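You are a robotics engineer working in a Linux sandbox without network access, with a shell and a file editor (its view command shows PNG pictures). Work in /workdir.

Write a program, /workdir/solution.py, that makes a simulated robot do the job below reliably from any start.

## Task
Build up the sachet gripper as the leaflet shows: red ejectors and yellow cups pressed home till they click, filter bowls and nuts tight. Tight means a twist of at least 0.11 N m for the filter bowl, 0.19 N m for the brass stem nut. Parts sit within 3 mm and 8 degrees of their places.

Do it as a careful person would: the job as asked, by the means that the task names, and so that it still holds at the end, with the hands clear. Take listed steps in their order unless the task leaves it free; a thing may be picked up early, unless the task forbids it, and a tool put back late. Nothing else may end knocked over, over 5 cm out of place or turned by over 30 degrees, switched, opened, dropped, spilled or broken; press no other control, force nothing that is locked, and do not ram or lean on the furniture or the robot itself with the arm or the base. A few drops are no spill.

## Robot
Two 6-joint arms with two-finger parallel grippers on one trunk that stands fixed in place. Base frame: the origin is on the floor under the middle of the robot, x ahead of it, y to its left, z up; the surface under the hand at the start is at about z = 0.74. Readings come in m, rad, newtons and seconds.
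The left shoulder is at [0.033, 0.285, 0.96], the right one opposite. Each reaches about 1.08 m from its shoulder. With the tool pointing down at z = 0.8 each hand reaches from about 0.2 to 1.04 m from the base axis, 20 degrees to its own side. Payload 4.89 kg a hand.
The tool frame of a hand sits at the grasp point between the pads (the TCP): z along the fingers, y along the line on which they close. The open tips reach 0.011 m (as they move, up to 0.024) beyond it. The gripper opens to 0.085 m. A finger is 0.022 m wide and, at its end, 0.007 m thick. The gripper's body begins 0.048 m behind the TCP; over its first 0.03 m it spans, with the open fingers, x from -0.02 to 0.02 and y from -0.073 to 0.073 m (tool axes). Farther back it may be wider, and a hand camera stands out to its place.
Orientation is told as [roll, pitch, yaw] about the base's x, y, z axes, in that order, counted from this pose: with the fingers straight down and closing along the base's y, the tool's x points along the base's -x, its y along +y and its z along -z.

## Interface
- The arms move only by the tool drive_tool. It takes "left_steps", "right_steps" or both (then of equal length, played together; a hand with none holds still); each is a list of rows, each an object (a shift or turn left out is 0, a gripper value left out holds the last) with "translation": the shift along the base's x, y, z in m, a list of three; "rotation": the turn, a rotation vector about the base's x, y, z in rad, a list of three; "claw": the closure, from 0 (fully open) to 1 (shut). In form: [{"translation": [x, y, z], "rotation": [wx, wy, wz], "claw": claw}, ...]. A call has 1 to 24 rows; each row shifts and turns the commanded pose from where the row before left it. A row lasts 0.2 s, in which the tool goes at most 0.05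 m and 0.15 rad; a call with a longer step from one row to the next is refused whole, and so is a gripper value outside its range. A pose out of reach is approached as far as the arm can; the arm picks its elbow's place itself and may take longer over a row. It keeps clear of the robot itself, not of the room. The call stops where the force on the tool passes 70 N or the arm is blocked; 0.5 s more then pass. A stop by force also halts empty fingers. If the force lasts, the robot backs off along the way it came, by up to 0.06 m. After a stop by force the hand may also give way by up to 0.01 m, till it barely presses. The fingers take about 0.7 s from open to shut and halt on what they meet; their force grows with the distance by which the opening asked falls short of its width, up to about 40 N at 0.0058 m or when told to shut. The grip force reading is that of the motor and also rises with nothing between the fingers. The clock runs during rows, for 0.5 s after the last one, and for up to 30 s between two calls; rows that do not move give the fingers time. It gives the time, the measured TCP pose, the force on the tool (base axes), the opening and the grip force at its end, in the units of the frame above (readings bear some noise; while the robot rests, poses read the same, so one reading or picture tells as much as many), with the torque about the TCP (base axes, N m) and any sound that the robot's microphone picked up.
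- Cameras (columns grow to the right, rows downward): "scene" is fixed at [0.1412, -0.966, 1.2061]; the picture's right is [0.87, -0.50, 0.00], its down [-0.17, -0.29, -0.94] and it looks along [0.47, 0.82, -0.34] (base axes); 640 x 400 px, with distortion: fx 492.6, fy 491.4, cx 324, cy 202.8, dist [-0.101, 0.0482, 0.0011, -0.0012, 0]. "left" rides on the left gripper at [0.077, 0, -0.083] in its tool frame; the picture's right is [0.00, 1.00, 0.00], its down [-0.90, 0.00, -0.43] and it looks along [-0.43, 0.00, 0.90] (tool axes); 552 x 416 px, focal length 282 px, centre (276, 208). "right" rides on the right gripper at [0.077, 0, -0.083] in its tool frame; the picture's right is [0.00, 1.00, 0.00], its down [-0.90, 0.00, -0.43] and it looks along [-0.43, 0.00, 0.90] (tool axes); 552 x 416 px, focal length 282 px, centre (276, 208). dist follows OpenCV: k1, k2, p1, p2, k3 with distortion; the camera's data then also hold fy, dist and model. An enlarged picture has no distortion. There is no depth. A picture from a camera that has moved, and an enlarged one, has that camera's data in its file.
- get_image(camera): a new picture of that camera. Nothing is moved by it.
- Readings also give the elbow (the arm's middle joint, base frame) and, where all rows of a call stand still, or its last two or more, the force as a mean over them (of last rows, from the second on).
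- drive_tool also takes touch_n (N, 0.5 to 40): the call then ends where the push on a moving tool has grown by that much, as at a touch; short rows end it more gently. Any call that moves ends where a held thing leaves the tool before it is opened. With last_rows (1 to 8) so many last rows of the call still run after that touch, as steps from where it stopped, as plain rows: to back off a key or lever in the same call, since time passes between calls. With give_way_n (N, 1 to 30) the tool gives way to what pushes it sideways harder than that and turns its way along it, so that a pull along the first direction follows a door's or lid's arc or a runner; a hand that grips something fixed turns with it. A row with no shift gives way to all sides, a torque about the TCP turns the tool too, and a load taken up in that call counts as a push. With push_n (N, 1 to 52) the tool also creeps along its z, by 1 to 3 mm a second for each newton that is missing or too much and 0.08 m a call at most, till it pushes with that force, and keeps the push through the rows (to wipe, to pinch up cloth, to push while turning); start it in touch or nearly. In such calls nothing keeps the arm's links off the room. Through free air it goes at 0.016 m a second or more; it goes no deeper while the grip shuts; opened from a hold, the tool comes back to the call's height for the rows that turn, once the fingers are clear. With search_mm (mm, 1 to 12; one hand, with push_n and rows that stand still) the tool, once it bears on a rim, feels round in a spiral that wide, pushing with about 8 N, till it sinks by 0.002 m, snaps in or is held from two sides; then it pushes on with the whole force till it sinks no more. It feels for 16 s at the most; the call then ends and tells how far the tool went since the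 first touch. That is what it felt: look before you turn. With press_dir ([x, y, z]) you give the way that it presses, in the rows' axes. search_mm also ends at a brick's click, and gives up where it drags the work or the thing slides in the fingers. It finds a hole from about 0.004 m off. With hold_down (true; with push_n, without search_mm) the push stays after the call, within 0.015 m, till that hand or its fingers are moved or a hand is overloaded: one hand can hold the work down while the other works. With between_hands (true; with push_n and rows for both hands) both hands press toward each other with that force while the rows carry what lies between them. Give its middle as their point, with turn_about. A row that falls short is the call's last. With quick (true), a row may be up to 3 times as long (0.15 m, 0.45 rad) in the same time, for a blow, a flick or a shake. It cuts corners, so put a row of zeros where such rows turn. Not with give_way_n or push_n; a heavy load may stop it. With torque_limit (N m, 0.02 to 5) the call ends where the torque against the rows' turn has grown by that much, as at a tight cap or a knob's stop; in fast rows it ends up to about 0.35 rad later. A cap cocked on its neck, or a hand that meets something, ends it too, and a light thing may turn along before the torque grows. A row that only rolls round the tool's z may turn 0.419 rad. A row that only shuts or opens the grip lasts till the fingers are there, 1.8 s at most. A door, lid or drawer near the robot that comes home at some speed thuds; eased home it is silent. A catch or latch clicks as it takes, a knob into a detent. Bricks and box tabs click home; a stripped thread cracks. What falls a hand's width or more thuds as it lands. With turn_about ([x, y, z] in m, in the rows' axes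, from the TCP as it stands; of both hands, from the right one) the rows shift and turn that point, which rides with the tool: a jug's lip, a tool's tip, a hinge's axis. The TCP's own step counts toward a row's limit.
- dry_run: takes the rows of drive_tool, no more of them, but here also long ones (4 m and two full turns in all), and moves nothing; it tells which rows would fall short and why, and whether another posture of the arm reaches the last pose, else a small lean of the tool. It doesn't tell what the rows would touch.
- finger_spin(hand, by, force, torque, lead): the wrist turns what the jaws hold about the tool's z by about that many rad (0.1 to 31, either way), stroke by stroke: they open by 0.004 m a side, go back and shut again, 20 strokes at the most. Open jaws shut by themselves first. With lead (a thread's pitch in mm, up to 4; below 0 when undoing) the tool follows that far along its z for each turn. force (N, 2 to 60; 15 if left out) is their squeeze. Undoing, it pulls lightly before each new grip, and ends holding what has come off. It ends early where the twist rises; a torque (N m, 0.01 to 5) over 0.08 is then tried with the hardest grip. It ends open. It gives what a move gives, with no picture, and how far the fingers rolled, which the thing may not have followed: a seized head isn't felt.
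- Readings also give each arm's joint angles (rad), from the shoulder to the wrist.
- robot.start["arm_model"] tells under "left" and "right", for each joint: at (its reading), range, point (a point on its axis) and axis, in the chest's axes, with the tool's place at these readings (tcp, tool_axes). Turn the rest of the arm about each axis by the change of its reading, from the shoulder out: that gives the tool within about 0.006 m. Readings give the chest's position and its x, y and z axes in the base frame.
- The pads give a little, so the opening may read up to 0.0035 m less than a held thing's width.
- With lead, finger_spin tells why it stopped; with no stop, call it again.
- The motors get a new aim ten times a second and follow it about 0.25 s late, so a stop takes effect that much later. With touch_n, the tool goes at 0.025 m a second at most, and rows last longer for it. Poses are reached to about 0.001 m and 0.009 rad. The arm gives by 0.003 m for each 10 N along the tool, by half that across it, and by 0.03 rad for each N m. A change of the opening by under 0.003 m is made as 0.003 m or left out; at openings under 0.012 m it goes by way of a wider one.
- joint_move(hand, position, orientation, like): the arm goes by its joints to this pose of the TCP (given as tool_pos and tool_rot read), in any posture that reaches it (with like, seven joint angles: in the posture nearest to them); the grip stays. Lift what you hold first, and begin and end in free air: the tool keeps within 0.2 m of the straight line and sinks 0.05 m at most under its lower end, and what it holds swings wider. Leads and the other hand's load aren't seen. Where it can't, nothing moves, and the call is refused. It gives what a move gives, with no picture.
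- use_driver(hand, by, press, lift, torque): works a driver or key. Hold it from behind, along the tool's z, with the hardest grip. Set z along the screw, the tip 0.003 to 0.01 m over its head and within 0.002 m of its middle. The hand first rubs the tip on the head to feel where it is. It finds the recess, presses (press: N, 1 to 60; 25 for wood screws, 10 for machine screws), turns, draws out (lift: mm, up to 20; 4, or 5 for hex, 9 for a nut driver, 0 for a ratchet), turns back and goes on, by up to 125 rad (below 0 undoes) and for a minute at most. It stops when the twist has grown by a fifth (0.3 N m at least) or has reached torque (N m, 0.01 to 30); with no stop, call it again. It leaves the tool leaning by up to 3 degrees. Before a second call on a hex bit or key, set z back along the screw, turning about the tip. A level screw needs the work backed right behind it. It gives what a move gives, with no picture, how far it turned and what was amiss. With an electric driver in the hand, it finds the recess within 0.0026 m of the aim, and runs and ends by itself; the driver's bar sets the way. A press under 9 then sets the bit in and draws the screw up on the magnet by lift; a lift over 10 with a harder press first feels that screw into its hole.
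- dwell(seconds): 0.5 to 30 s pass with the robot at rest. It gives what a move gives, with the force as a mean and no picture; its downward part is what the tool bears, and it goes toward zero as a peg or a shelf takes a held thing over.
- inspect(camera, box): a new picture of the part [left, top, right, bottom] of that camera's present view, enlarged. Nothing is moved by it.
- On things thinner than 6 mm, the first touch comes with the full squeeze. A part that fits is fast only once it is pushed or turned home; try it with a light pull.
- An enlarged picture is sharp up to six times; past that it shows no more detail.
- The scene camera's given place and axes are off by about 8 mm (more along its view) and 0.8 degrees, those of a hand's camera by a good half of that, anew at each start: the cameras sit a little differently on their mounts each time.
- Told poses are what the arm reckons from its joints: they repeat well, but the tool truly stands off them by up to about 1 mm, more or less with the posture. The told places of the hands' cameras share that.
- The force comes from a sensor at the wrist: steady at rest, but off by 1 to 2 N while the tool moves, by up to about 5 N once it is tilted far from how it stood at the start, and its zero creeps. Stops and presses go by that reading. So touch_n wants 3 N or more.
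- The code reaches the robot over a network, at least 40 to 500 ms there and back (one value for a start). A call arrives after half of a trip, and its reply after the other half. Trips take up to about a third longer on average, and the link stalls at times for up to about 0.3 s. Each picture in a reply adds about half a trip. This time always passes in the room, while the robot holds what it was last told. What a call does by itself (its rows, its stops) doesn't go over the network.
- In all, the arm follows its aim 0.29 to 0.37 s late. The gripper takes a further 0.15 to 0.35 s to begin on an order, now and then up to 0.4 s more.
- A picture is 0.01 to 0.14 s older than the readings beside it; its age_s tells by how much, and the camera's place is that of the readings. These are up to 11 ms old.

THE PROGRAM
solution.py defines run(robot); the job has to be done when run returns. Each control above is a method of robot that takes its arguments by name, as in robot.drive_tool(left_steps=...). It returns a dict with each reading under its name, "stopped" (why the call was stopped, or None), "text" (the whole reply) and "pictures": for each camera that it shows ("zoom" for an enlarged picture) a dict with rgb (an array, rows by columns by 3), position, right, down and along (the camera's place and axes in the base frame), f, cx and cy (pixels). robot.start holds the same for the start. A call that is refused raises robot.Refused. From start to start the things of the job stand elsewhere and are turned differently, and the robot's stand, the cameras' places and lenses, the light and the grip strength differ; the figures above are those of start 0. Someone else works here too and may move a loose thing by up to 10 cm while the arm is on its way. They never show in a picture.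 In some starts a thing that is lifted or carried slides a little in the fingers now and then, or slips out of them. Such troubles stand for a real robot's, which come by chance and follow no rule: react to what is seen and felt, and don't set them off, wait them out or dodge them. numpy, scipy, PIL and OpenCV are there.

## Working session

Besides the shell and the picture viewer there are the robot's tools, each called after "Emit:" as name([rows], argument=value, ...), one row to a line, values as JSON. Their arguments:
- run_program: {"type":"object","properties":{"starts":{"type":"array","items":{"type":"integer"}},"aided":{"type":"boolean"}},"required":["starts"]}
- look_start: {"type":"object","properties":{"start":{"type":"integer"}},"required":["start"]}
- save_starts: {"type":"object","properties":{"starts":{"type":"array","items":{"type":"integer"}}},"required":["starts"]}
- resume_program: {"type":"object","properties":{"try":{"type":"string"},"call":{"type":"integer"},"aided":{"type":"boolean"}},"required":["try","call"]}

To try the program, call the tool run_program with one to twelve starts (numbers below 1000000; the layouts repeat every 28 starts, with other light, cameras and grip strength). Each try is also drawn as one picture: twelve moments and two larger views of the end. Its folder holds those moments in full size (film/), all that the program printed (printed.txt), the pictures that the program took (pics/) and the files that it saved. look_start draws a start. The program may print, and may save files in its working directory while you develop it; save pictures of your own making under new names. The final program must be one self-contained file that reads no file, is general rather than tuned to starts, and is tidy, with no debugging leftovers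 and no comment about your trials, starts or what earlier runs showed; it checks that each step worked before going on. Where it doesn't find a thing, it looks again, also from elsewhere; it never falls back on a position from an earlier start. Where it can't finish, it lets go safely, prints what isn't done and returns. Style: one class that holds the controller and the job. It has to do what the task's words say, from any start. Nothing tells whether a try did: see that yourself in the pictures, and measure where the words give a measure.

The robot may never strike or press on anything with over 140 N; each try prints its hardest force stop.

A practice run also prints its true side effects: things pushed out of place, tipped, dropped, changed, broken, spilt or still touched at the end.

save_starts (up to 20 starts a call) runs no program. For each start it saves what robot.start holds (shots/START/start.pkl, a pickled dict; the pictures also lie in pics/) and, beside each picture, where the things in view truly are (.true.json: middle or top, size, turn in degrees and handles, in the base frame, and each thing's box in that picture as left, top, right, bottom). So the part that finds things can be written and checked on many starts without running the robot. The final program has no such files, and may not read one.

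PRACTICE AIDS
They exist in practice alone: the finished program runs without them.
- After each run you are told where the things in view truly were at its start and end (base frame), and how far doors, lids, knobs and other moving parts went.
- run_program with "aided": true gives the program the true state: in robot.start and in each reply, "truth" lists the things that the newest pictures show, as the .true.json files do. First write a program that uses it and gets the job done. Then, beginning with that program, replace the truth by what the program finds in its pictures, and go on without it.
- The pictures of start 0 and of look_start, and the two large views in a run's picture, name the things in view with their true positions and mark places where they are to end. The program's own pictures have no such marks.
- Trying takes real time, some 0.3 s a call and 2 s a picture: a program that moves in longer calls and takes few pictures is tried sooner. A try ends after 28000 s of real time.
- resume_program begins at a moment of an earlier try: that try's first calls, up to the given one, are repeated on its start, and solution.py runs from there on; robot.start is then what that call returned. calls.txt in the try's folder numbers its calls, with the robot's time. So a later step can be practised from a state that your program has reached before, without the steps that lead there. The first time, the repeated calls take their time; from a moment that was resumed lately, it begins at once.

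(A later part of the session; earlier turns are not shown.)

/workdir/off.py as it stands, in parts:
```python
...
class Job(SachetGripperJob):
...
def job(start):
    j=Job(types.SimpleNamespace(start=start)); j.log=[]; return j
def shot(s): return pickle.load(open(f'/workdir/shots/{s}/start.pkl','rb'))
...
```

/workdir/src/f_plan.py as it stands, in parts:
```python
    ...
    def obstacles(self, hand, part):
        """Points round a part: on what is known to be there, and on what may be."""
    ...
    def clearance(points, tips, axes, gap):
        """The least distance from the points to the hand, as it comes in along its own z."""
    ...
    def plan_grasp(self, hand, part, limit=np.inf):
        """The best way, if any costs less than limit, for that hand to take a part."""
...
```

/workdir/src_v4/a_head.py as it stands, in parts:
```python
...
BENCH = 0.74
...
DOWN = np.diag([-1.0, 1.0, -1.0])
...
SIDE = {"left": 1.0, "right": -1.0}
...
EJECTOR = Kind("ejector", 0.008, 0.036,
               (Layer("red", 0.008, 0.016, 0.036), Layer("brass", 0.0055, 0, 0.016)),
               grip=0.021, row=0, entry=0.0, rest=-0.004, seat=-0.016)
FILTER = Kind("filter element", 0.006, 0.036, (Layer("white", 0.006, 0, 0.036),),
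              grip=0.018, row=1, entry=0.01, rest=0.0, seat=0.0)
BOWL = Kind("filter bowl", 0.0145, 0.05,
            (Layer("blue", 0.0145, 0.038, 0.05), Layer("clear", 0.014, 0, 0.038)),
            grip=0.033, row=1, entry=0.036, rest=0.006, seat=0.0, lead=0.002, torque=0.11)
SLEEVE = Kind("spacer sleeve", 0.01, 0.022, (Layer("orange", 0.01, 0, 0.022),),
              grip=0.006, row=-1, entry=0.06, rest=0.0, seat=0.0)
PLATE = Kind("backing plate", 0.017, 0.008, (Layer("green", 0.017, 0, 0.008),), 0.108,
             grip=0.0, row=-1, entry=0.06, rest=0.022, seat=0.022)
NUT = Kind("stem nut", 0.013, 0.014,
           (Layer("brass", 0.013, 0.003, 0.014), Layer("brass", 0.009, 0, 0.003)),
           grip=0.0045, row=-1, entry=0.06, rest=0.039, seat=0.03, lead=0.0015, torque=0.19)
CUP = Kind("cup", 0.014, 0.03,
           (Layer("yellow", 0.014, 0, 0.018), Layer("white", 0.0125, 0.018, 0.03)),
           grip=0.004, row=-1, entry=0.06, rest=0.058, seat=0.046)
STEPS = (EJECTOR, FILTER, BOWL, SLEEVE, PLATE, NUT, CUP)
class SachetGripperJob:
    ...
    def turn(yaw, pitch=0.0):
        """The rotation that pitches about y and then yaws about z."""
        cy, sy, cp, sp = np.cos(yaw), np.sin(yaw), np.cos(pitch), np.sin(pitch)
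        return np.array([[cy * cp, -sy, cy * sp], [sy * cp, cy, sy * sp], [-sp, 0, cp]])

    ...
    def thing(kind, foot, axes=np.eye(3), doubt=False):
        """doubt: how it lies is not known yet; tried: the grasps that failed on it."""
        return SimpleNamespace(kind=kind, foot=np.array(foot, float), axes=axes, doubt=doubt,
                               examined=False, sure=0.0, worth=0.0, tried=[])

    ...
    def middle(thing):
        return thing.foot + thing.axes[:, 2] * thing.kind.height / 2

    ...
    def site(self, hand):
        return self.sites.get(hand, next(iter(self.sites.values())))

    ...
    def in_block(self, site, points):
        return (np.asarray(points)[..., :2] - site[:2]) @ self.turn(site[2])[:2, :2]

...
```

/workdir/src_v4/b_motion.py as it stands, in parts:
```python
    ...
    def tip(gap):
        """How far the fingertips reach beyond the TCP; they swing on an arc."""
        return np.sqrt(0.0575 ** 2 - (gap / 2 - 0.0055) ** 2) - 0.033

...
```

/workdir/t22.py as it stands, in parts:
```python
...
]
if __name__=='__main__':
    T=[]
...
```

View /tmp/seq.png

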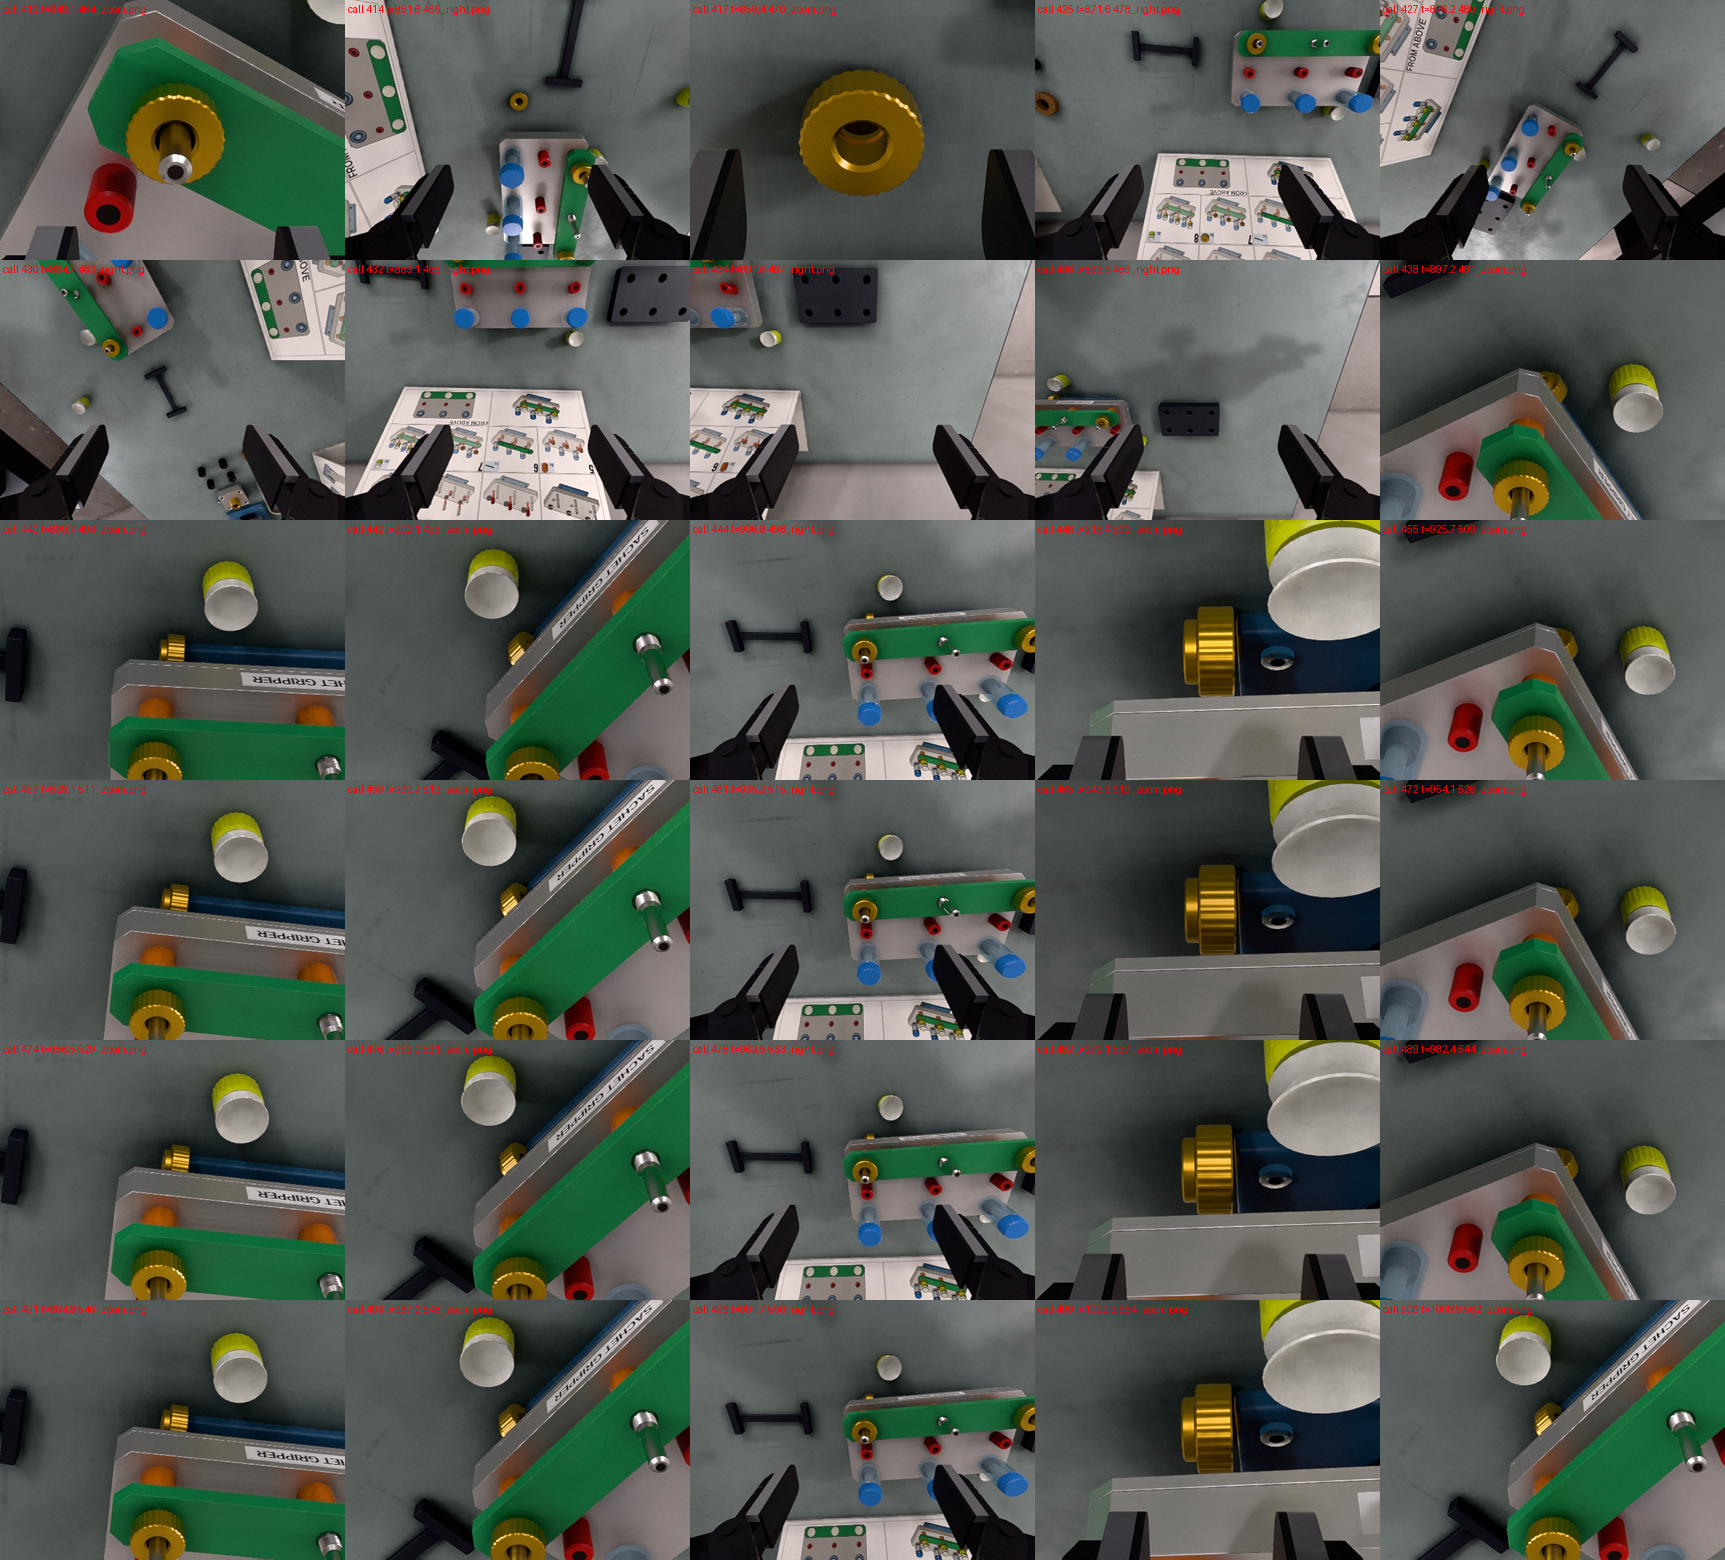

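```bash
cd /workdir; cat > probe_read.py <<'EOF'
import numpy as np
def run(robot):
    s=robot.start
    print(s.get("text"))
    robot.get_image(camera="right")
    robot.inspect(camera="right", box=[176,120,376,270])
    robot.inspect(camera="scene", box=[270,200,400,290])
EOF
cp probe_read.py solution.py; cat mk.sh; ls src; cat fin.py | head -60
```

```text
#!/bin/bash
cd /workdir; cat src/*.py dev.py $1 > solution.py; python3 -m py_compile solution.py && date
a_head.py
b_motion.py
c_vision.py
d_block.py
e_parts.py
e_stray.py
f_plan.py
g_job.py
import glob,ast,re,sys
src=''.join(open(f).read() for f in sorted(glob.glob('/workdir/src/*.py')))
src=''.join(l for l in src.splitlines(True) if 'self.trace(' not in l)
open(sys.argv[1] if len(sys.argv)>1 else '/workdir/solution.py','w').write(src)
t=ast.parse(src)
names=[n.id for n in ast.walk(t) if isinstance(n,ast.Name) and isinstance(n.ctx,ast.Load)]
attrs=[n.attr for n in ast.walk(t) if isinstance(n,ast.Attribute) and isinstance(n.ctx,ast.Load)]
for n in t.body:
    if isinstance(n,(ast.Import,ast.ImportFrom)):
        for a in n.names:
            if (a.asname or a.name) not in names: print('unused import',a.name)
    if isinstance(n,ast.Assign):
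        for x in ast.walk(n.targets[0]):
            if isinstance(x,ast.Name) and x.id not in names: print('unused const',x.id)
for f in ast.walk(t):
    if isinstance(f,ast.FunctionDef):
        if f.name not in attrs+names+['run','__init__']: print('unused def',f.name)
        loads={n.id for n in ast.walk(f) if isinstance(n,ast.Name) and isinstance(n.ctx,ast.Load)}
        stores={n.id for n in ast.walk(f) if isinstance(n,ast.Name) and isinstance(n.ctx,ast.Store)}|{a.arg for a in f.args.args}
        for v in stores-loads-{'_'}: print('unused var',f.name,v)
    if isinstance(f,ast.Call) and getattr(f.func,'id','')=='SimpleNamespace':
        for k in f.keywords:
            if k.arg not in attrs: print('unused field',k.arg)
    if isinstance(f,ast.Attribute) and isinstance(f.ctx,ast.Store) and f.attr not in attrs: print('unused attr',f.attr)
for i,l in enumerate(src.split('\n'),1):
    if len(l)>100: print('long',i,len(l),l.strip()[:60])
print(src.count('\n'),'lines')
```

Emit:
resume_program(try="021_start27", call=450)

```text
start 27: the program ran to its end; ended at 920 s after 3 calls; force stops 0; side effects: none; picture: runs/022_start27/film.png
truly, at the start (base frame, m): filter element middle [0.777, -0.053, 0.758], turned -120.0 degrees; spacer sleeve middle [0.777, -0.296, 0.751], turned -95.0 degrees; filter element middle [0.472, -0.302, 0.758], turned 19.0 degrees; spacer sleeve middle [0.532, -0.241, 0.751], turned -107.0 degrees; filter element middle [0.523, -0.023, 0.758], turned 132.0 degrees; spacer sleeve middle [0.719, -0.23, 0.751], turned 31.0 degrees; backing plate middle [0.593, -0.481, 0.756], turned -95.0 degrees; ejector cartridge middle [0.419, -0.045, 0.758], turned -140.0 degrees; filter bowl middle [0.521, 0.071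, 0.765], turned 125.0 degrees; brass stem nut middle [0.479, -0.193, 0.747], turned -3.0 degrees; bellows cup middle [0.712, -0.14, 0.755], turned 134.0 degrees; ejector cartridge middle [0.435, -0.123, 0.758], turned -120.0 degrees; filter bowl middle [0.807, 0.1, 0.765], turned 102.0 degrees; brass stem nut middle [0.661, -0.399, 0.747], turned -117.0 degrees; bellows cup middle [0.533, -0.298, 0.755], turned -69.0 degrees; ejector cartridge middle [0.391, -0.154, 0.758], turned 24.0 degrees
truly, at the end (base frame, m): filter element middle [0.67, -0.165, 0.813], turned -125.0 degrees; spacer sleeve middle [0.586, -0.336, 0.806], turned -74.0 degrees; filter element middle [0.67, -0.336, 0.813], turned 24.0 degrees; spacer sleeve middle [0.585, -0.25, 0.806], turned -137.0 degrees; filter element middle [0.67, -0.25, 0.813], turned 127.0 degrees; spacer sleeve middle [0.586, -0.165, 0.806], turned 24.0 degrees; backing plate middle [0.586, -0.25, 0.821], turned -90.0 degrees; ejector cartridge middle [0.628, -0.165, 0.797], turned -115.0 degrees; filter bowl middle [0.67, -0.335, 0.82], turned 115.0 degrees; brass stem nut middle [0.586, -0.165, 0.832], turned -20.0 degrees; bellows cup middle [0.712, -0.14, 0.755], turned 134.0 degrees; ejector cartridge middle [0.628, -0.25, 0.797], turned -115.0 degrees; filter bowl middle [0.67, -0.165, 0.82], turned 95.0 degrees; brass stem nut middle [0.58, -0.328, 0.752], turned 177.0 degrees; bellows cup middle [0.533, -0.298, 0.755], turned -69.0 degrees; ejector cartridge middle [0.628, -0.335, 0.797], turned 59.0 degrees
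time: 919.3
left_tool_pos: [0.4004, 0.5989, 1.0488]
left_tool_rot: [0.005, 0.001, 0.808]
left_wrist_force: [0.2, 0.7, -0.9]
left_moment: [-0.1, 0.02, 0.01]
left_finger_gap: 0.029
left_gripper_force: 0.0
left_joint angles: [-0.836, -0.293, 0.0, 2.058, 1.763, 1.576, -0.03]
left_elbow: [-0.0172, 0.3239, 1.3671]
right_tool_pos: [0.5251, -0.3243, 0.8207]
right_tool_rot: [0.0, -0.578, -0.068]
right_wrist_force: [-1.5, -0.4, -1.5]
right_moment: [0.03, -0.3, 0.02]
right_finger_gap: 0.032
right_gripper_force: 0.1
right_joint angles: [-0.089, 0.389, 0.0, 2.553, 3.52, 1.56, -0.017]
right_elbow: [0.2212, -0.4272, 1.3531]
right joints allow a turn about the tool's z of: [2.967, -2.967]
chest position: [-0.0002, -0.0001, 0.9601]
chest axes: [[1.0, 0.0, 0.0001], [0.0, 1.0, 0.0], [-0.0001, 0.0, 1.0]]
```

Emit:
resume_program(try="021_start27", call=449)

```text
start 27: the program ran to its end; ended at 918 s after 3 calls; force stops 0; side effects: none; picture: runs/023_start27/film.png
truly, at the start (base frame, m): filter element middle [0.777, -0.053, 0.758], turned -120.0 degrees; spacer sleeve middle [0.777, -0.296, 0.751], turned -95.0 degrees; filter element middle [0.472, -0.302, 0.758], turned 19.0 degrees; spacer sleeve middle [0.532, -0.241, 0.751], turned -107.0 degrees; filter element middle [0.523, -0.023, 0.758], turned 132.0 degrees; spacer sleeve middle [0.719, -0.23, 0.751], turned 31.0 degrees; backing plate middle [0.593, -0.481, 0.756], turned -95.0 degrees; ejector cartridge middle [0.419, -0.045, 0.758], turned -140.0 degrees; filter bowl middle [0.521, 0.071, 0.765], turned 125.0 degrees; brass stem nut middle [0.479, -0.193, 0.747], turned -3.0 degrees; bellows cup middle [0.712, -0.14, 0.755], turned 134.0 degrees; ejector cartridge middle [0.435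, -0.123, 0.758], turned -120.0 degrees; filter bowl middle [0.807, 0.1, 0.765], turned 102.0 degrees; brass stem nut middle [0.661, -0.399, 0.747], turned -117.0 degrees; bellows cup middle [0.533, -0.298, 0.755], turned -69.0 degrees; ejector cartridge middle [0.391, -0.154, 0.758], turned 24.0 degrees
truly, at the end (base frame, m): filter element middle [0.67, -0.165, 0.813], turned -125.0 degrees; spacer sleeve middle [0.586, -0.336, 0.806], turned -74.0 degrees; filter element middle [0.67, -0.336, 0.813], turned 24.0 degrees; spacer sleeve middle [0.585, -0.25, 0.806], turned -137.0 degrees; filter element middle [0.67, -0.25, 0.813], turned 127.0 degrees; spacer sleeve middle [0.586, -0.165, 0.806], turned 24.0 degrees; backing plate middle [0.586, -0.25, 0.821], turned -90.0 degrees; ejector cartridge middle [0.628, -0.165, 0.797], turned -115.0 degrees; filter bowl middle [0.67, -0.335, 0.82], turned 115.0 degrees; brass stem nut middle [0.586, -0.165, 0.832], turned -20.0 degrees; bellows cup middle [0.712, -0.14, 0.755], turned 134.0 degrees; ejector cartridge middle [0.628, -0.25, 0.797], turned -115.0 degrees; filter bowl middle [0.67, -0.165, 0.82], turned 95.0 degrees; brass stem nut middle [0.58, -0.328, 0.752], turned 177.0 degrees; bellows cup middle [0.533, -0.298, 0.755], turned -69.0 degrees; ejector cartridge middle [0.628, -0.335, 0.797], turned 59.0 degrees
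time: 918.2
left_tool_pos: [0.4004, 0.5989, 1.0488]
left_tool_rot: [0.005, 0.001, 0.808]
left_wrist_force: [0.1, 0.5, -0.9]
left_moment: [-0.07, 0.0, 0.0]
left_finger_gap: 0.029
left_gripper_force: 0.0
left_joint angles: [-0.838, -0.293, 0.0, 2.059, 1.763, 1.576, -0.03]
left_elbow: [-0.0172, 0.3239, 1.3671]
right_tool_pos: [0.5445, -0.3255, 0.7897]
right_tool_rot: [-0.003, -0.583, -0.066]
right_wrist_force: [-2.0, -0.6, -0.8]
right_moment: [0.04, -0.3, 0.06]
right_finger_gap: 0.032
right_gripper_force: 0.1
right_joint angles: [-0.087, 0.531, 0.0, 2.503, 3.615, 1.562, -0.017]
right_elbow: [0.2752, -0.4322, 1.3271]
right joints allow a turn about the tool's z of: [2.967, -2.967]
chest position: [-0.0, -0.0001, 0.9601]
chest axes: [[1.0, 0.0001, 0.0], [-0.0001, 1.0, 0.0], [0.0, 0.0, 1.0]]
stopped in row 6 (right hand): the force on the tool changed by as much as was asked; the commanded pose now lies on the row's line, as far along as the tool got
```

```bash
cd /workdir; cp final_v1.py solution.py; cat lg.sh; cat dev.py | head -120; ls x_*.py; for d in runs/018_* runs/019_*; do if [ -s $d/printed.txt ]; then echo "$d: $(grep -h Stopped $d/printed.txt)"; fi; done | grep Stopped
```

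```text
#!/bin/bash
# unusual events of runs
for d in runs/$1*; do echo "== $d"; grep -v "^\[[0-9]* [0-9]*s\]   \. " $d/log.txt | grep -v "\] look \|\] stroke \|\] snap True\|\] fitted \|\] enter .* -0\.0\|\] enter .* -\?0\.000\|\] enter .* 0\.0$\|\] mount\|\] leaflet\|\] loose\|pitch=0.0 lean=None" | cut -c1-${2:-200}; done


# ---- practice-only tracing ----
import pickle, time, traceback
np.set_printoptions(precision=4, suppress=True, linewidth=200)
class Spy:
    def __init__(s, robot, say):
        s.r = robot; s.start = robot.start; s.Refused = robot.Refused; s.say = say; s.n = 0
    def __getattr__(s, name):
        def f(**k):
            r = getattr(s.r, name)(**k); s.n += 1
            if 'time' in r:
                h = 'left' if 'left_steps' in k or k.get('hand') == 'left' else 'right'
                o = {a: b for a, b in k.items() if not a.endswith('_steps')}
                extra = [l for l in r['text'].split('\n') if not l.startswith(('time', 'left_', 'right_', 'chest', 'left joints', 'right joints'))]
                s.say(f"  . {h[0]} n={len(k.get(h+'_steps',[]))} {o or ''} p={r[h+'_tool_pos']} r={r[h+'_tool_rot']} F={r[h+'_wrist_force']} Mz={r[h+'_moment'][2]} g={r[h+'_finger_gap']}/{r[h+'_gripper_force']} {'; '.join(extra)[:230]}")
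            return r
        return f
class Dev(SachetGripperJob):
    def __init__(s, robot):
        s.out = open('log.txt', 'w'); s.saved = []; s.t0 = time.time()
        super().__init__(Spy(robot, s.say))
    def say(s, t):
        s.out.write(f"[{s.robot.n} {s.state['time']:.0f}s] {t}\n"); s.out.flush()
    def view(s, hand, picture):
        v = super().view(hand, picture); v.id = None
        if picture is not s.robot.start['pictures'][hand] or s.robot.n == 0:
            v.id = len(s.saved)
            s.saved.append(dict(hand=hand, n=s.robot.n, png=cv2.imencode('.jpg', picture['rgb'], [1, 97])[1], pic={k: x for k, x in picture.items() if k != 'rgb'},
                                tcp=v.tcp, axes=v.axes, gap=v.gap, done=[(STEPS.index(k), i) for k, i in s.done], tags=[],
                                loose=[dict(vars(p), kind=STEPS.index(p.kind), tried=[]) for p in s.loose]))
        return v
    def trace(s, tag, *a):
        if tag == 'candidate': return
        def show(x):
            if isinstance(x, SimpleNamespace):
                if hasattr(x, 'rgb'): return f'v{x.id}'
                return '{' + ' '.join(f"{k}={v.name if k=='kind' else np.round(v,4) if isinstance(v,(float,np.ndarray)) else v}" for k, v in vars(x).items()
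                                      if k in ('kind', 'foot', 'quality', 'cover', 'spill', 'shown', 'sure', 'cost', 'room', 'yaw', 'pitch', 'gap', 'lean', 'doubt')) + '}'
            return str(np.round(x, 4) if isinstance(x, float) else x)
        if a and isinstance(a[0], SimpleNamespace) and hasattr(a[0], 'rgb') and a[0].id is not None:
            o = a[1]
            s.saved[a[0].id]['tags'].append(dict(tag=tag, kind=STEPS.index(o.kind), foot=o.foot.copy(), axes=o.axes.copy(), rest=a[2:]))
        s.say(tag + ' ' + ' '.join(show(x) for x in a))
    def survey(s):
        super().survey()
        s.say('loose ' + '; '.join(f"{p.kind.name[:9]} {p.foot[:2].round(3)} {p.sure:.2f}" for p in s.loose))
        s.say(f'leaflet {s.leaflet[[0,-1]].ravel() if len(s.leaflet) else None}')
def run(robot):
    j = Dev(robot)
    try: TEST(j)
    except Exception: j.say(traceback.format_exc()); print('CRASH')
    j.say(f'real {time.time()-j.t0:.0f}')
    pickle.dump(dict(views=j.saved, mount=j.mount, tint=j.tint, sites=j.sites, leaflet=j.leaflet, bare=j.bare), open('views.pkl', 'wb'))
    print('done', len(j.done))
def TEST(j): j.run()
x_drag.py
x_drop.py
x_inj.py
x_stat.py
x_tq.py
```

```bash
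cd /workdir; cat x_inj.py; ls *.py | tr '\n' ' '; nproc
```

```text
NM={'ejector cartridge':EJECTOR,'filter element':FILTER,'filter bowl':BOWL,'spacer sleeve':SLEEVE,'backing plate':PLATE,'brass stem nut':NUT,'bellows cup':CUP}
P_DROP, P_SLIDE = 0.36, 0.1
class Inj(Dev):
    def __init__(s, robot):
        super().__init__(robot); s.rng=np.random.default_rng(int(abs(robot.start['left_tool_pos'][0])*1e6)+SEED); s.plan=None; s.drops=Counter()
    def tell(s, tag, kind):
        t=s.robot.r.get_image(camera='scene').get('truth') or []
        if isinstance(t,dict): t=t.get('things',t)
        s.say(f"{tag} {kind.name}: "+' '.join(f"{np.round(x['centre'],3)}/{x.get('tilt')}" for x in t if NM.get(x['name']) is kind))
    def lift(s):
        if not hasattr(s.load,'marked'):
            s.load.marked=True; u=s.rng.random(); kind=s.load.kind
            p=(0.7 if kind is PLATE else P_DROP)*(1 if s.drops[kind]==0 else 0.5 if s.drops[kind]==1 else 0)
            s.plan=s.rng.choice(['lift','carry','carry','carry','descent'],p=[0.85,0.04,0.04,0.04,0.03]) if u<p else None
            if u>1-P_SLIDE and s.load.lean is None:
                d=np.array([s.rng.uniform(-0.003,0.003),0,-s.rng.uniform(0,0.006)]); s.load.foot=s.load.foot+d; s.say(f'SLIDE {d}')
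        return super().lift()
    def drive(s, hand, rows, **o):
        if s.load is not None and s.plan and 'translation' in rows[0] and 'push_n' not in o:
            t=np.sum([r.get('translation',[0,0,0]) for r in rows],0)
            phase='lift' if t[2]>0.05 else 'descent' if t[2]<-0.015 else 'carry' if np.hypot(*t[:2])>0.03 else None
            if phase==s.plan:
                s.plan=None; kind=s.load.kind; s.drops[kind]+=1; rows=rows[:20]
                n=len(rows); k=int(s.rng.integers(0,n+1)) if phase!='carry' or s.rng.random()<0.6 else max(n-int(s.rng.integers(2,5)),0)
                k=min(k,n) if phase!='lift' else n-int(s.rng.integers(0,3)); rows=[dict(r) for r in rows[:k+3]]; rows+=[{} for _ in range(k+3-len(rows))]
                rows[k].update(s.claw(s.load.width+0.012))
                s.state.update(s.robot.drive_tool(**{hand+'_steps':rows})); s.robot.dwell(seconds=1.5)
                s.tell(f'DROP {phase} {k}/{n} at {s.tcp(hand)}',kind); raise s.Dropped
        if s.load is None: s.plan=None
        return super().drive(hand, rows, **o)
    def advance(s, kind):
        s.rounds=getattr(s,'rounds',Counter()); key=(kind,len(s.done)); s.rounds[key]+=1
        try:
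            if s.rounds[key]>14: raise s.GiveUp('rounds')
            super().advance(kind)
        except s.GiveUp as e:
            s.tell(f'FAIL {e}',kind); print('FAIL',kind.name,e); s.retire()
            s.done+=[(kind,i) for i in s.missing(kind)]
SEED=7
Dev=Inj
ba0.py dev.py ed.py endview.py events.py fin.py final_v1.py lib.py mont.py off.py probe_read.py rv.py seq.py slides.py solution.py t1.py t10.py t11.py t12.py t13.py t14.py t15.py t16.py t17.py t18.py t19.py t2.py t20.py t21.py t22.py t23.py t24.py t25.py t26.py t27.py t3.py t4.py t5.py t6.py t7.py t8.py t9.py truth.py x_drag.py x_drop.py x_inj.py x_stat.py x_tq.py 2
```

```bash
cd /workdir; for d in runs/018_* runs/019_*; do if grep -q "FAIL" $d/log.txt; then echo "== $d  $(grep -m1 '\] mount\|\] site' $d/log.txt | cut -c1-150)"; grep "FAIL" $d/log.txt | cut -c1-260; fi; done; echo; grep -h -c "\] DROP" runs/018_*/log.txt runs/019_*/log.txt | paste -sd+ | bc; head -40 off.py; cat x_drag.py | head -40
```

```text
== runs/018_start168  [34 46s] mount right [ 0.0019 -0.0014  0.0095  0.0095  0.0043 -0.0032 -0.      0.6278 -0.1503  0.    ] 0.6409 60
[730 1592s] FAIL rounds spacer sleeve: [ 0.609 -0.142  0.805]/90 [ 0.586 -0.065  0.806]/0 [ 0.586 -0.235  0.806]/0
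== runs/018_start169  [34 42s] mount right [ 0.0013  0.0034 -0.0048  0.0062  0.0008  0.0089 -0.0005  0.5278 -0.0501 -0.0024] 0.677 48
[266 548s] FAIL rounds ejector: [0.528 0.035 0.797]/0 [0.364 0.107 0.748]/90 [ 0.528 -0.135  0.797]/0
== runs/018_start170  [34 45s] mount right [ 0.0024  0.002   0.0042  0.006  -0.0014 -0.0003  0.0007  0.6282 -0.0498  0.0028] 0.8209 54
[671 1553s] FAIL rounds stem nut: [0.586 0.035 0.832]/0 [ 0.678 -0.146  0.752]/90
== runs/018_start171  [34 38s] mount right [ 0.      0.0018 -0.0004 -0.0016 -0.0115  0.0119 -0.0002  0.5281 -0.051  -0.0054] 0.7481 54
[537 1086s] FAIL rounds stem nut: [ 0.247 -0.145  0.747]/0 [ 0.702 -0.385  0.747]/0
== runs/018_start172  [34 39s] mount right [-0.0018  0.0029  0.0044 -0.0002  0.0081  0.0034  0.0015  0.6285 -0.1001 -0.0025] 0.6046 54
[1013 2208s] FAIL rounds stem nut: [ 0.586 -0.185  0.832]/0 [ 0.609 -0.164  0.807]/90
[1300 2840s] FAIL no further cup was found cup: [ 0.586 -0.1    0.856]/0 [ 0.586 -0.185  0.856]/0
== runs/018_start174  [34 37s] mount right [ 0.0028  0.0004 -0.001  -0.0021 -0.006  -0.0037  0.0005  0.578  -0.2005 -0.0008] 0.5953 48
[1132 2268s] FAIL no further filter element was found filter element: [ 0.782 -0.26   0.746]/90 [ 0.62  -0.2    0.813]/0 [ 0.62  -0.115  0.813]/0
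== runs/019_start176  [34 43s] mount right [-0.0018  0.0036  0.005  -0.0005  0.0092 -0.001   0.0011  0.6285 -0.1005 -0.0006] 0.7294 54
[969 2133s] FAIL no further backing plate was found backing plate: [ 0.543 -0.31   0.756]/0
== runs/019_start179  [34 40s] mount right [ 0.0023 -0.0045 -0.0039 -0.0026  0.0031 -0.0002  0.0021  0.7277 -0.1006 -0.0031] 0.6921 54
[183 340s] FAIL rounds ejector: [ 0.728 -0.015  0.797]/0 [ 0.728 -0.1    0.797]/0 [ 0.788 -0.083  0.748]/90

"""offline helpers"""
import pickle,numpy as np,cv2,glob,json,types,time
np.set_printoptions(precision=4,suppress=True,linewidth=170)
src=''.join(open(f).read() for f in sorted(glob.glob('/workdir/src/*.py')))
exec(compile(src,'sol','exec'))
class Job(SachetGripperJob):
    def trace(s,*a):
        s.log.append(a)
def job(start):
    j=Job(types.SimpleNamespace(start=start)); j.log=[]; return j
def shot(s): return pickle.load(open(f'/workdir/shots/{s}/start.pkl','rb'))
NAMES={'ejector cartridge':EJECTOR,'filter element':FILTER,'filter bowl':BOWL,'spacer sleeve':SLEEVE,'backing plate':PLATE,'brass stem nut':NUT,'bellows cup':CUP}
NM={'ejector cartridge':EJECTOR,'filter element':FILTER,'filter bowl':BOWL,'spacer sleeve':SLEEVE,'backing plate':PLATE,'brass stem nut':NUT,'bellows cup':CUP}
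def tell(j,tag,kind,hand):
    t=j.robot.r.get_image(camera=hand).get('truth') or []
    if isinstance(t,dict): t=t.get('things',t)
    j.say(f"{tag} {kind.name}: "+' '.join(f"{np.round(x['centre'],4)}/{x.get('tilt')}" for x in t if NM.get(x['name']) is kind and x['centre'][2]>0.79))
def take(j,kind):
    for _ in range(4):
        part,index,hand,grasp=j.choose([p for p in j.parts(kind) if not p.doubt][:3],[-1,0,1])
        if j.pick(hand,part,grasp) and j.lift():
            if grasp.lean is None: return hand,index
            j.set_down(index)
def TEST(j):
    j.survey()
    for kind,place,pitch in ((NUT,(-0.02,0.0),0),(FILTER,(0.02,0.045),0.5),(SLEEVE,(-0.02,-0.045),0.0),(EJECTOR,(0.0,0.045),0.5)):
      try:
        hand,_=take(j,kind)
        spot=j.on_block(j.site(hand),[*place,0]); yaw=j.site(hand)[2]+(np.pi/2 if pitch==0 else 0)
        j.carry(spot,yaw,pitch); j.bring(spot+(0.002+0.008*pitch)*UP,yaw,touch_n=5); j.let_go()
        part=j.thing(kind,spot,doubt=True); part.sure=1
        if not j.examine(part): continue
        tell(j,'BEFORE',kind,hand); j.drag(part); part.doubt=True; tell(j,'AFTER',kind,j.active)
        j.examine(part)
        _,index,hand,grasp=j.choose([part],[0])
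        if grasp and j.pick(hand,part,grasp) and j.lift(): j.set_down(0)
      except j.Dropped: j.let_go()
    # a bowl left part of the way down its thread
    for turn in (3.0,None):
        hand,index=take(j,BOWL); index=j.missing(BOWL)[0] if index not in j.missing(BOWL) else index
        goal=j.station(hand,BOWL,index); yaw=j.plan_fitting(goal); j.carry(goal.foot,yaw); j.enter(goal.foot,yaw)
        if turn: j.roll(hand,-min(turn,j.yaw(hand)-j.heading(hand,goal.foot)+WRIST),0.3,push_n=4)
        else: j.screw_home(goal.foot)
        j.leave(goal); n=len(j.done); keep=j.loose; j.loose=[p for p in keep if p.kind is not BOWL or p is goal]
        for _ in range(5):
            if len(j.done)==n: j.advance(BOWL)
        j.loose+=[p for p in keep if p.kind is BOWL and p is not goal]
        tell(j,f'BOWL {len(j.done)-n}',BOWL,hand)
    j.retire()bash: bc: command not found
```

```bash
cd /workdir; for x in "018_start168 730" "018_start170 671" "018_start171 537" "018_start172 1013" "019_start179 183"; do set -- $x; echo "== $1"; n=$(grep -n "^\[$2 .*FAIL" runs/$1/log.txt | cut -d: -f1); head -$n runs/$1/log.txt | grep -v "\]   \. " | tail -60 | awk '/DROP/{buf=""} {buf=buf"\n"$0} END{print buf}' | head -7 | cut -c1-210; done; grep -n "trace" src/*.py | cut -c1-140
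```

```text
== 018_start168

[648 1413s] DROP carry 6/10 at [ 0.5866 -0.1466  0.9155] spacer sleeve: [ 0.609 -0.142  0.805]/90 [ 0.586 -0.065  0.806]/0 [ 0.586 -0.235  0.806]/0
[648 1413s] dropped 
[652 1419s] guesses 145 {kind=spacer sleeve foot=[ 0.6098 -0.1403  0.794 ] doubt=True sure=0.9451}
[658 1432s] locate spacer sleeve 2.1993 0.9915 -0.9136
[658 1432s] examined {kind=spacer sleeve foot=[ 0.5998 -0.1475  0.805 ] doubt=False sure=1.0} [0.8399 0.5428 0.    ]
[660 1438s] grasp right {kind=spacer sleeve foot=[ 0.5998 -0.1475  0.805 ] doubt=False sure=1.0} {cost=34.3002 yaw=0.5738 pitch=0.2 lean=0.2 gap=0.038}
== 018_start170

[550 1244s] DROP carry 1/5 at [ 0.6115 -0.0893  0.9134] stem nut: [0.586 0.035 0.832]/0 [ 0.678 -0.146  0.752]/90
[550 1244s] dropped 
[555 1255s] guesses 116
[557 1260s] guesses 117
[560 1269s] guesses 118
[562 1274s] guesses 119
== 018_start171

[432 848s] DROP carry 5/6 at [ 0.4862 -0.0505  0.9134] stem nut: [ 0.247 -0.145  0.747]/0 [ 0.702 -0.385  0.747]/0
[432 848s] dropped 
[437 856s] guesses 94 {kind=stem nut foot=[ 0.5235 -0.1073  0.801 ] doubt=True sure=0.7475}
[443 868s] locate stem nut 1.1301 0.7508 -0.9957
[443 868s] examined {kind=stem nut foot=[ 0.5242 -0.1078  0.795 ] doubt=False sure=1.0} [0. 0. 1.]
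[445 879s] grasp right {kind=stem nut foot=[ 0.5242 -0.1078  0.795 ] doubt=False sure=1.0} {cost=28.5912 yaw=2.618 pitch=0.0 lean=None gap=0.035}
== 018_start172

[843 1838s] DROP carry 2/4 at [ 0.5868 -0.0155  0.9139] stem nut: [ 0.586 -0.185  0.832]/0 [ 0.609 -0.164  0.807]/90
[843 1838s] dropped 
[848 1850s] guesses 191 {kind=stem nut foot=[ 0.6115 -0.0313  0.801 ] doubt=True sure=0.5093}
[854 1862s] locate stem nut 0.9883 0.9229 -0.9085
[854 1862s] examined {kind=stem nut foot=[ 0.6022 -0.0274  0.825 ] doubt=False sure=1.0} [0. 0. 1.]
[856 1866s] grasp right {kind=stem nut foot=[ 0.6022 -0.0274  0.825 ] doubt=False sure=1.0} {cost=1.4069 yaw=2.4435 pitch=0.0 lean=None gap=0.044}
== 019_start179

[128 222s] DROP carry 1/6 at [ 0.7442 -0.2371  0.9201] ejector: [ 0.728 -0.015  0.797]/0 [ 0.728 -0.1    0.797]/0 [ 0.788 -0.083  0.748]/90
[128 222s] dropped 
[132 229s] guesses 35
[134 234s] guesses 36 {kind=ejector foot=[ 0.7912 -0.087   0.74  ] doubt=True sure=0.4711} {kind=ejector foot=[ 0.7933 -0.074   0.73  ] doubt=True sure=0.4065}
[141 249s] locate ejector 3.9919 0.9605 -1.056
[141 249s] examined {kind=ejector foot=[ 0.7824 -0.1004  0.748 ] doubt=False sure=1.0} [0.3298 0.944  0.    ]
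src/d_block.py:66:        self.trace("mount", hand, unknown[:10], np.std(misses(unknown)), len(misses(unknown)) // 2)
src/e_parts.py:95:                self.trace("candidate", view, seen)
src/e_stray.py:177:        self.trace("locate", kind.name, seen, filled, spilt)
src/e_stray.py:206:        self.trace("examined", part, part.axes[:, 2])
src/g_job.py:9:            self.trace("look", view, seen, seen.foot - part.foot)
src/g_job.py:45:        self.trace("grasp", hand, part, grasp)
src/g_job.py:129:        self.trace("rest", part, yaw, pitch)
src/g_job.py:166:            self.trace("enter", kind.name, round(self.height() - kind.rest, 4))
src/g_job.py:175:        self.trace("snap", self.load.clicked, round(self.height() - self.load.kind.seat, 4))
src/g_job.py:183:            self.trace("twist", load.kind.name, self.twist(load.hand) - load.tare)
src/g_job.py:216:            self.trace("stroke", round(turned, 2), round(free_run, 2))
src/g_job.py:243:            self.trace("fitted", view, seen, seen.foot - goal.foot)
src/g_job.py:286:            self.trace("guesses", view.id, *guesses)
src/g_job.py:340:                self.trace("dropped")
```

Emit:
save_starts(starts=[27,168,170,171,172,179])

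```text
shots/27: start.pkl, pics/000_scene.true.json, pics/000_right.true.json, pics/000_left.true.json
shots/168: start.pkl, pics/000_scene.true.json, pics/000_right.true.json, pics/000_left.true.json
shots/170: start.pkl, pics/000_scene.true.json, pics/000_right.true.json, pics/000_left.true.json
shots/171: start.pkl, pics/000_scene.true.json, pics/000_right.true.json, pics/000_left.true.json
shots/172: start.pkl, pics/000_scene.true.json, pics/000_right.true.json, pics/000_left.true.json
shots/179: start.pkl, pics/000_scene.true.json, pics/000_right.true.json, pics/000_left.true.json
```

```bash
cd /workdir; cp -r src src_v5_final1; cat > cases.py <<'EOF'
from off import *
def load(run,start,n):
    """job state of a logged try at its last view before call n"""
    P=pickle.load(open(f'runs/{run}_start{start}/views.pkl','rb'))
    j=job(shot(start)); j.mount,j.tint,j.sites,j.leaflet,j.bare=(P[k] for k in ('mount','tint','sites','leaflet','bare'))
    vs=[v for v in P['views'] if v['n']<n]
    v=[v for v in vs if any(p['examined'] for p in v['loose'])][-1]
    j.done=[(STEPS[k],i) for k,i in v['done']]
    j.loose=[SimpleNamespace(**dict(p,kind=STEPS[p['kind']])) for p in v['loose']]
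    return j
def lying(kind,middle,yaw):
    ax=Job.turn(yaw,np.pi/2); p=Job.thing(kind,np.array(middle)-ax[:,2]*kind.height/2,ax); p.examined=True; return p
def case27():
    j=job(shot(27)); j.sites={h:np.array([0.628,-0.25,0.]) for h in SIDE}; j.bare[:]=True
    j.leaflet=np.c_[np.full(60,0.83),np.linspace(-0.4,-0.1,60)]
    j.done=[(k,i) for k in (EJECTOR,FILTER,BOWL,SLEEVE) for i in (-1,0,1)]+[(PLATE,0),(NUT,-1),(NUT,1)]
    p=lying(NUT,(0.58,-0.328,0.753),np.pi/2-0.05); j.loose=[p,j.thing(CUP,[0.533,-0.298,BENCH])]
    return j,p
def case(run,start,n,kind):
    j=load(run,start,n); return j,[p for p in j.loose if p.kind is kind and p.examined][-1]
CASES={'27':case27,'168':lambda:case('018',168,730,SLEEVE),'170':lambda:case('018',170,671,NUT),'171':lambda:case('018',171,537,NUT),
       '172':lambda:case('018',172,1013,NUT),'179':lambda:case('019',179,183,EJECTOR)}
def room(j,hand,p,g):
    axes=j.turn(g.yaw,g.pitch)@DOWN; tips=p.foot+g.offset+j.tip(g.width)*axes[:,2]
    return j.clearance(j.obstacles(hand,p)[0],tips,axes,g.gap),(tips-j.middle(p))@axes
if __name__=='__main__':
  for name,f in CASES.items():
    try: j,p=f()
    except Exception as e: print(name,repr(e)); continue
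    print(name,p.kind.name,'middle',j.middle(p),'rel',j.in_block(j.site('right'),j.middle(p)),'axis',p.axes[:,2])
    for h in SIDE:
        t=time.time(); g=j.plan_grasp(h,p)
        print('   ',h,None if g is None else (round(g.cost,1),round(g.yaw,2),g.pitch,g.lean,round(g.width,3),round(g.gap,3),room(j,h,p,g)),f'{time.time()-t:.1f}s')
EOF
python3 cases.py
```

```text
27 stem nut middle [ 0.58  -0.328  0.753] rel [-0.048 -0.078] axis [0.05   0.9988 0.    ]
    left (np.float64(39.4), np.float64(-0.05), -0.58, 0.0, 0.014, 0.032, (np.float64(-0.003023771168051345), array([0.0081, 0.    , 0.0012]))) 0.5s
    right (np.float64(39.4), np.float64(-0.05), -0.58, 0.0, 0.014, 0.032, (np.float64(-0.00302377116805134), array([0.0081, 0.    , 0.0012]))) 0.8s
168 spacer sleeve middle [ 0.6088 -0.1412  0.805 ] rel [-0.0191  0.0091] axis [0.8384 0.545  0.    ]
    left (np.float64(35.6), np.float64(0.58), 0.2, np.float64(0.2), 0.02, 0.038, (np.float64(-0.002463661613232103), array([ 0.0082, -0.    ,  0.008 ]))) 0.3s
    right (np.float64(34.4), np.float64(0.58), 0.2, np.float64(0.2), 0.02, 0.038, (np.float64(-0.001716327322383927), array([ 0.0082, -0.    ,  0.008 ]))) 0.3s
170 stem nut middle [ 0.6772 -0.146   0.753 ] rel [ 0.0487 -0.0963] axis [0.2745 0.9616 0.    ]
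    left None 0.5s
    right None 0.8s
171 stem nut middle [ 0.5241 -0.1053  0.8034] rel [-0.0037 -0.0543] axis [ 0.2014 -0.9795  0.    ]
    left (np.float64(15.0), np.float64(0.2), 0.0, 0.0, 0.014, 0.023, (np.float64(0.0017228500630502332), array([0.    , 0.    , 0.0012]))) 0.6s
    right (np.float64(14.2), np.float64(0.2), 0.0, 0.0, 0.014, 0.023, (np.float64(0.0021998675805080387), array([0.    , 0.    , 0.0012]))) 0.4s
172 stem nut middle [ 0.6092 -0.1641  0.808 ] rel [-0.0191 -0.064 ] axis [ 0.8962 -0.4437  0.    ]
    left (np.float64(39.1), np.float64(-0.46), 0.0, np.float64(0.0), 0.026, 0.035, (np.float64(-0.003915661421357675), array([-0.0093, -0.    ,  0.001 ]))) 0.3s
    right (np.float64(42.6), np.float64(-0.46), 0.2, np.float64(0.2), 0.026, 0.031, (np.float64(-0.0037282996377246483), array([-0.0092,  0.    ,  0.0008]))) 0.5s
179 ejector middle [ 0.8407 -0.1013  0.748 ] rel [ 0.113  -0.0003] axis [-0.7573 -0.653   0.    ]
    left (np.float64(14.6), np.float64(-0.86), -0.2, 0.0, 0.036, 0.045, (np.float64(0.0022146575115499657), array([-0.008,  0.   ,  0.006]))) 0.2s
    right (np.float64(9.1), np.float64(0.71), 0.0, np.float64(0.0), 0.016, 0.034, (np.float64(0.006500000000000006), array([0.0038, 0.    , 0.0065]))) 0.1s
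```

```bash
cd /workdir; for x in "018_start171 432 537" "019_start179 128 183" "018_start168 648 730"; do set -- $x; echo "== $1"; awk -v a=$2 -v b=$3 '{n=substr($1,2)+0} n>=a && n<=b' runs/$1/log.txt | grep -v "\]   \. \|guesses\|locate" | sed 's/kind=//g; s/doubt=False sure=1.0//g; s/  */ /g' | cut -c1-170 | head -18; done
```

```text
== 018_start171
[432 848s] DROP carry 5/6 at [ 0.4862 -0.0505 0.9134] stem nut: [ 0.247 -0.145 0.747]/0 [ 0.702 -0.385 0.747]/0
[432 848s] dropped 
[443 868s] examined {stem nut foot=[ 0.5242 -0.1078 0.795 ] } [0. 0. 1.]
[445 879s] grasp right {stem nut foot=[ 0.5242 -0.1078 0.795 ] } {cost=28.5912 yaw=2.618 pitch=0.0 lean=None gap=0.035}
[448 888s] look v99 {stem nut foot=[ 0.5244 -0.1077 0.795 ] quality=0.8917 shown=1 cover=0.8085 spill=0.0007} [0.0003 0.0001 0. ]
[457 901s] examined {stem nut foot=[ 0.5243 -0.108 0.795 ] } [0. 0. 1.]
[459 913s] grasp right {stem nut foot=[ 0.5243 -0.108 0.795 ] } {cost=28.5813 yaw=-0.5236 pitch=0.0 lean=None gap=0.044}
[462 922s] look v104 {stem nut foot=[ 0.5247 -0.1075 0.795 ] quality=1.0 shown=0.8484 cover=0.8471 spill=0.0} [0.0003 0.0005 0. ]
[471 936s] examined {stem nut foot=[ 0.5243 -0.1078 0.795 ] } [0. 0. 1.]
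[473 946s] grasp right {stem nut foot=[ 0.5243 -0.1078 0.795 ] } {cost=32.0136 yaw=2.618 pitch=-0.58 lean=-0.58 gap=0.035}
[487 972s] examined {stem nut foot=[ 0.5245 -0.1079 0.795 ] } [0. 0. 1.]
[489 984s] grasp right {stem nut foot=[ 0.5245 -0.1079 0.795 ] } {cost=31.9281 yaw=-0.6981 pitch=0.4 lean=0.4 gap=0.035}
[492 992s] look v114 {stem nut foot=[ 0.5247 -0.1075 0.795 ] quality=0.9913 shown=1 cover=0.9415 spill=0.0} [0.0002 0.0004 0. ]
[501 1007s] examined {stem nut foot=[ 0.5324 -0.105 0.8112] } [-0.8161 -0.2851 -0.5027]
[503 1014s] grasp right {stem nut foot=[ 0.5324 -0.105 0.8112] } {cost=34.4157 yaw=0.3361 pitch=-0.2 lean=0.3267 gap=0.044}
[514 1033s] examined {stem nut foot=[ 0.5245 -0.1077 0.795 ] } [0. 0. 1.]
[516 1042s] grasp right {stem nut foot=[ 0.5245 -0.1077 0.795 ] } {cost=32.6612 yaw=2.2689 pitch=-0.4 lean=-0.4 gap=0.035}
[519 1050s] look v124 {stem nut foot=[ 0.5249 -0.108 0.795 ] quality=0.9565 shown=0.4566 cover=0.7114 spill=0.0044} [ 0.0005 -0.0002 0. ]
== 019_start179
[128 222s] DROP carry 1/6 at [ 0.7442 -0.2371 0.9201] ejector: [ 0.728 -0.015 0.797]/0 [ 0.728 -0.1 0.797]/0 [ 0.788 -0.083 0.748]/90
[128 222s] dropped 
[141 249s] examined {ejector foot=[ 0.7824 -0.1004 0.748 ] } [0.3298 0.944 0. ]
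[148 264s] examined {ejector foot=[ 0.7822 -0.1008 0.748 ] } [0.3323 0.9432 0. ]
[155 279s] examined {ejector foot=[ 0.7826 -0.1008 0.748 ] } [0.3345 0.9424 0. ]
[162 294s] examined {ejector foot=[ 0.7823 -0.1008 0.748 ] } [0.3387 0.9409 0. ]
[169 310s] examined {ejector foot=[ 0.7823 -0.1004 0.748 ] } [0.3373 0.9414 0. ]
[176 324s] examined {ejector foot=[ 0.7821 -0.1006 0.748 ] } [0.3444 0.9388 0. ]
[183 340s] examined {ejector foot=[ 0.7824 -0.1006 0.748 ] } [0.3326 0.9431 0. ]
[183 340s] FAIL rounds ejector: [ 0.728 -0.015 0.797]/0 [ 0.728 -0.1 0.797]/0 [ 0.788 -0.083 0.748]/90
== 018_start168
[648 1413s] DROP carry 6/10 at [ 0.5866 -0.1466 0.9155] spacer sleeve: [ 0.609 -0.142 0.805]/90 [ 0.586 -0.065 0.806]/0 [ 0.586 -0.235 0.806]/0
[648 1413s] dropped 
[658 1432s] examined {spacer sleeve foot=[ 0.5998 -0.1475 0.805 ] } [0.8399 0.5428 0. ]
[660 1438s] grasp right {spacer sleeve foot=[ 0.5998 -0.1475 0.805 ] } {cost=34.3002 yaw=0.5738 pitch=0.2 lean=0.2 gap=0.038}
[672 1461s] examined {spacer sleeve foot=[ 0.5995 -0.1477 0.805 ] } [0.8394 0.5436 0. ]
[676 1473s] grasp left {spacer sleeve foot=[ 0.5995 -0.1477 0.805 ] } {cost=35.9988 yaw=-2.5669 pitch=-0.2 lean=-0.2 gap=0.038}
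[690 1503s] examined {spacer sleeve foot=[ 0.5995 -0.1478 0.805 ] } [0.8374 0.5466 0. ]
[692 1509s] grasp right {spacer sleeve foot=[ 0.5995 -0.1478 0.805 ] } {cost=39.3476 yaw=0.5783 pitch=0.2 lean=0.2 gap=0.038}
[704 1531s] examined {spacer sleeve foot=[ 0.5997 -0.1476 0.805 ] } [0.8393 0.5437 0. ]
[708 1544s] grasp left {spacer sleeve foot=[ 0.5997 -0.1476 0.805 ] } {cost=40.7301 yaw=-2.5668 pitch=-0.2 lean=-0.2 gap=0.038}
[722 1574s] examined {spacer sleeve foot=[ 0.5995 -0.1472 0.805 ] } [0.8384 0.545 0. ]
[724 1580s] grasp right {spacer sleeve foot=[ 0.5995 -0.1472 0.805 ] } {cost=42.7939 yaw=0.5764 pitch=0.7 lean=0.7 gap=0.025}
[730 1592s] FAIL rounds spacer sleeve: [ 0.609 -0.142 0.805]/90 [ 0.586 -0.065 0.806]/0 [ 0.586 -0.235 0.806]/0
```

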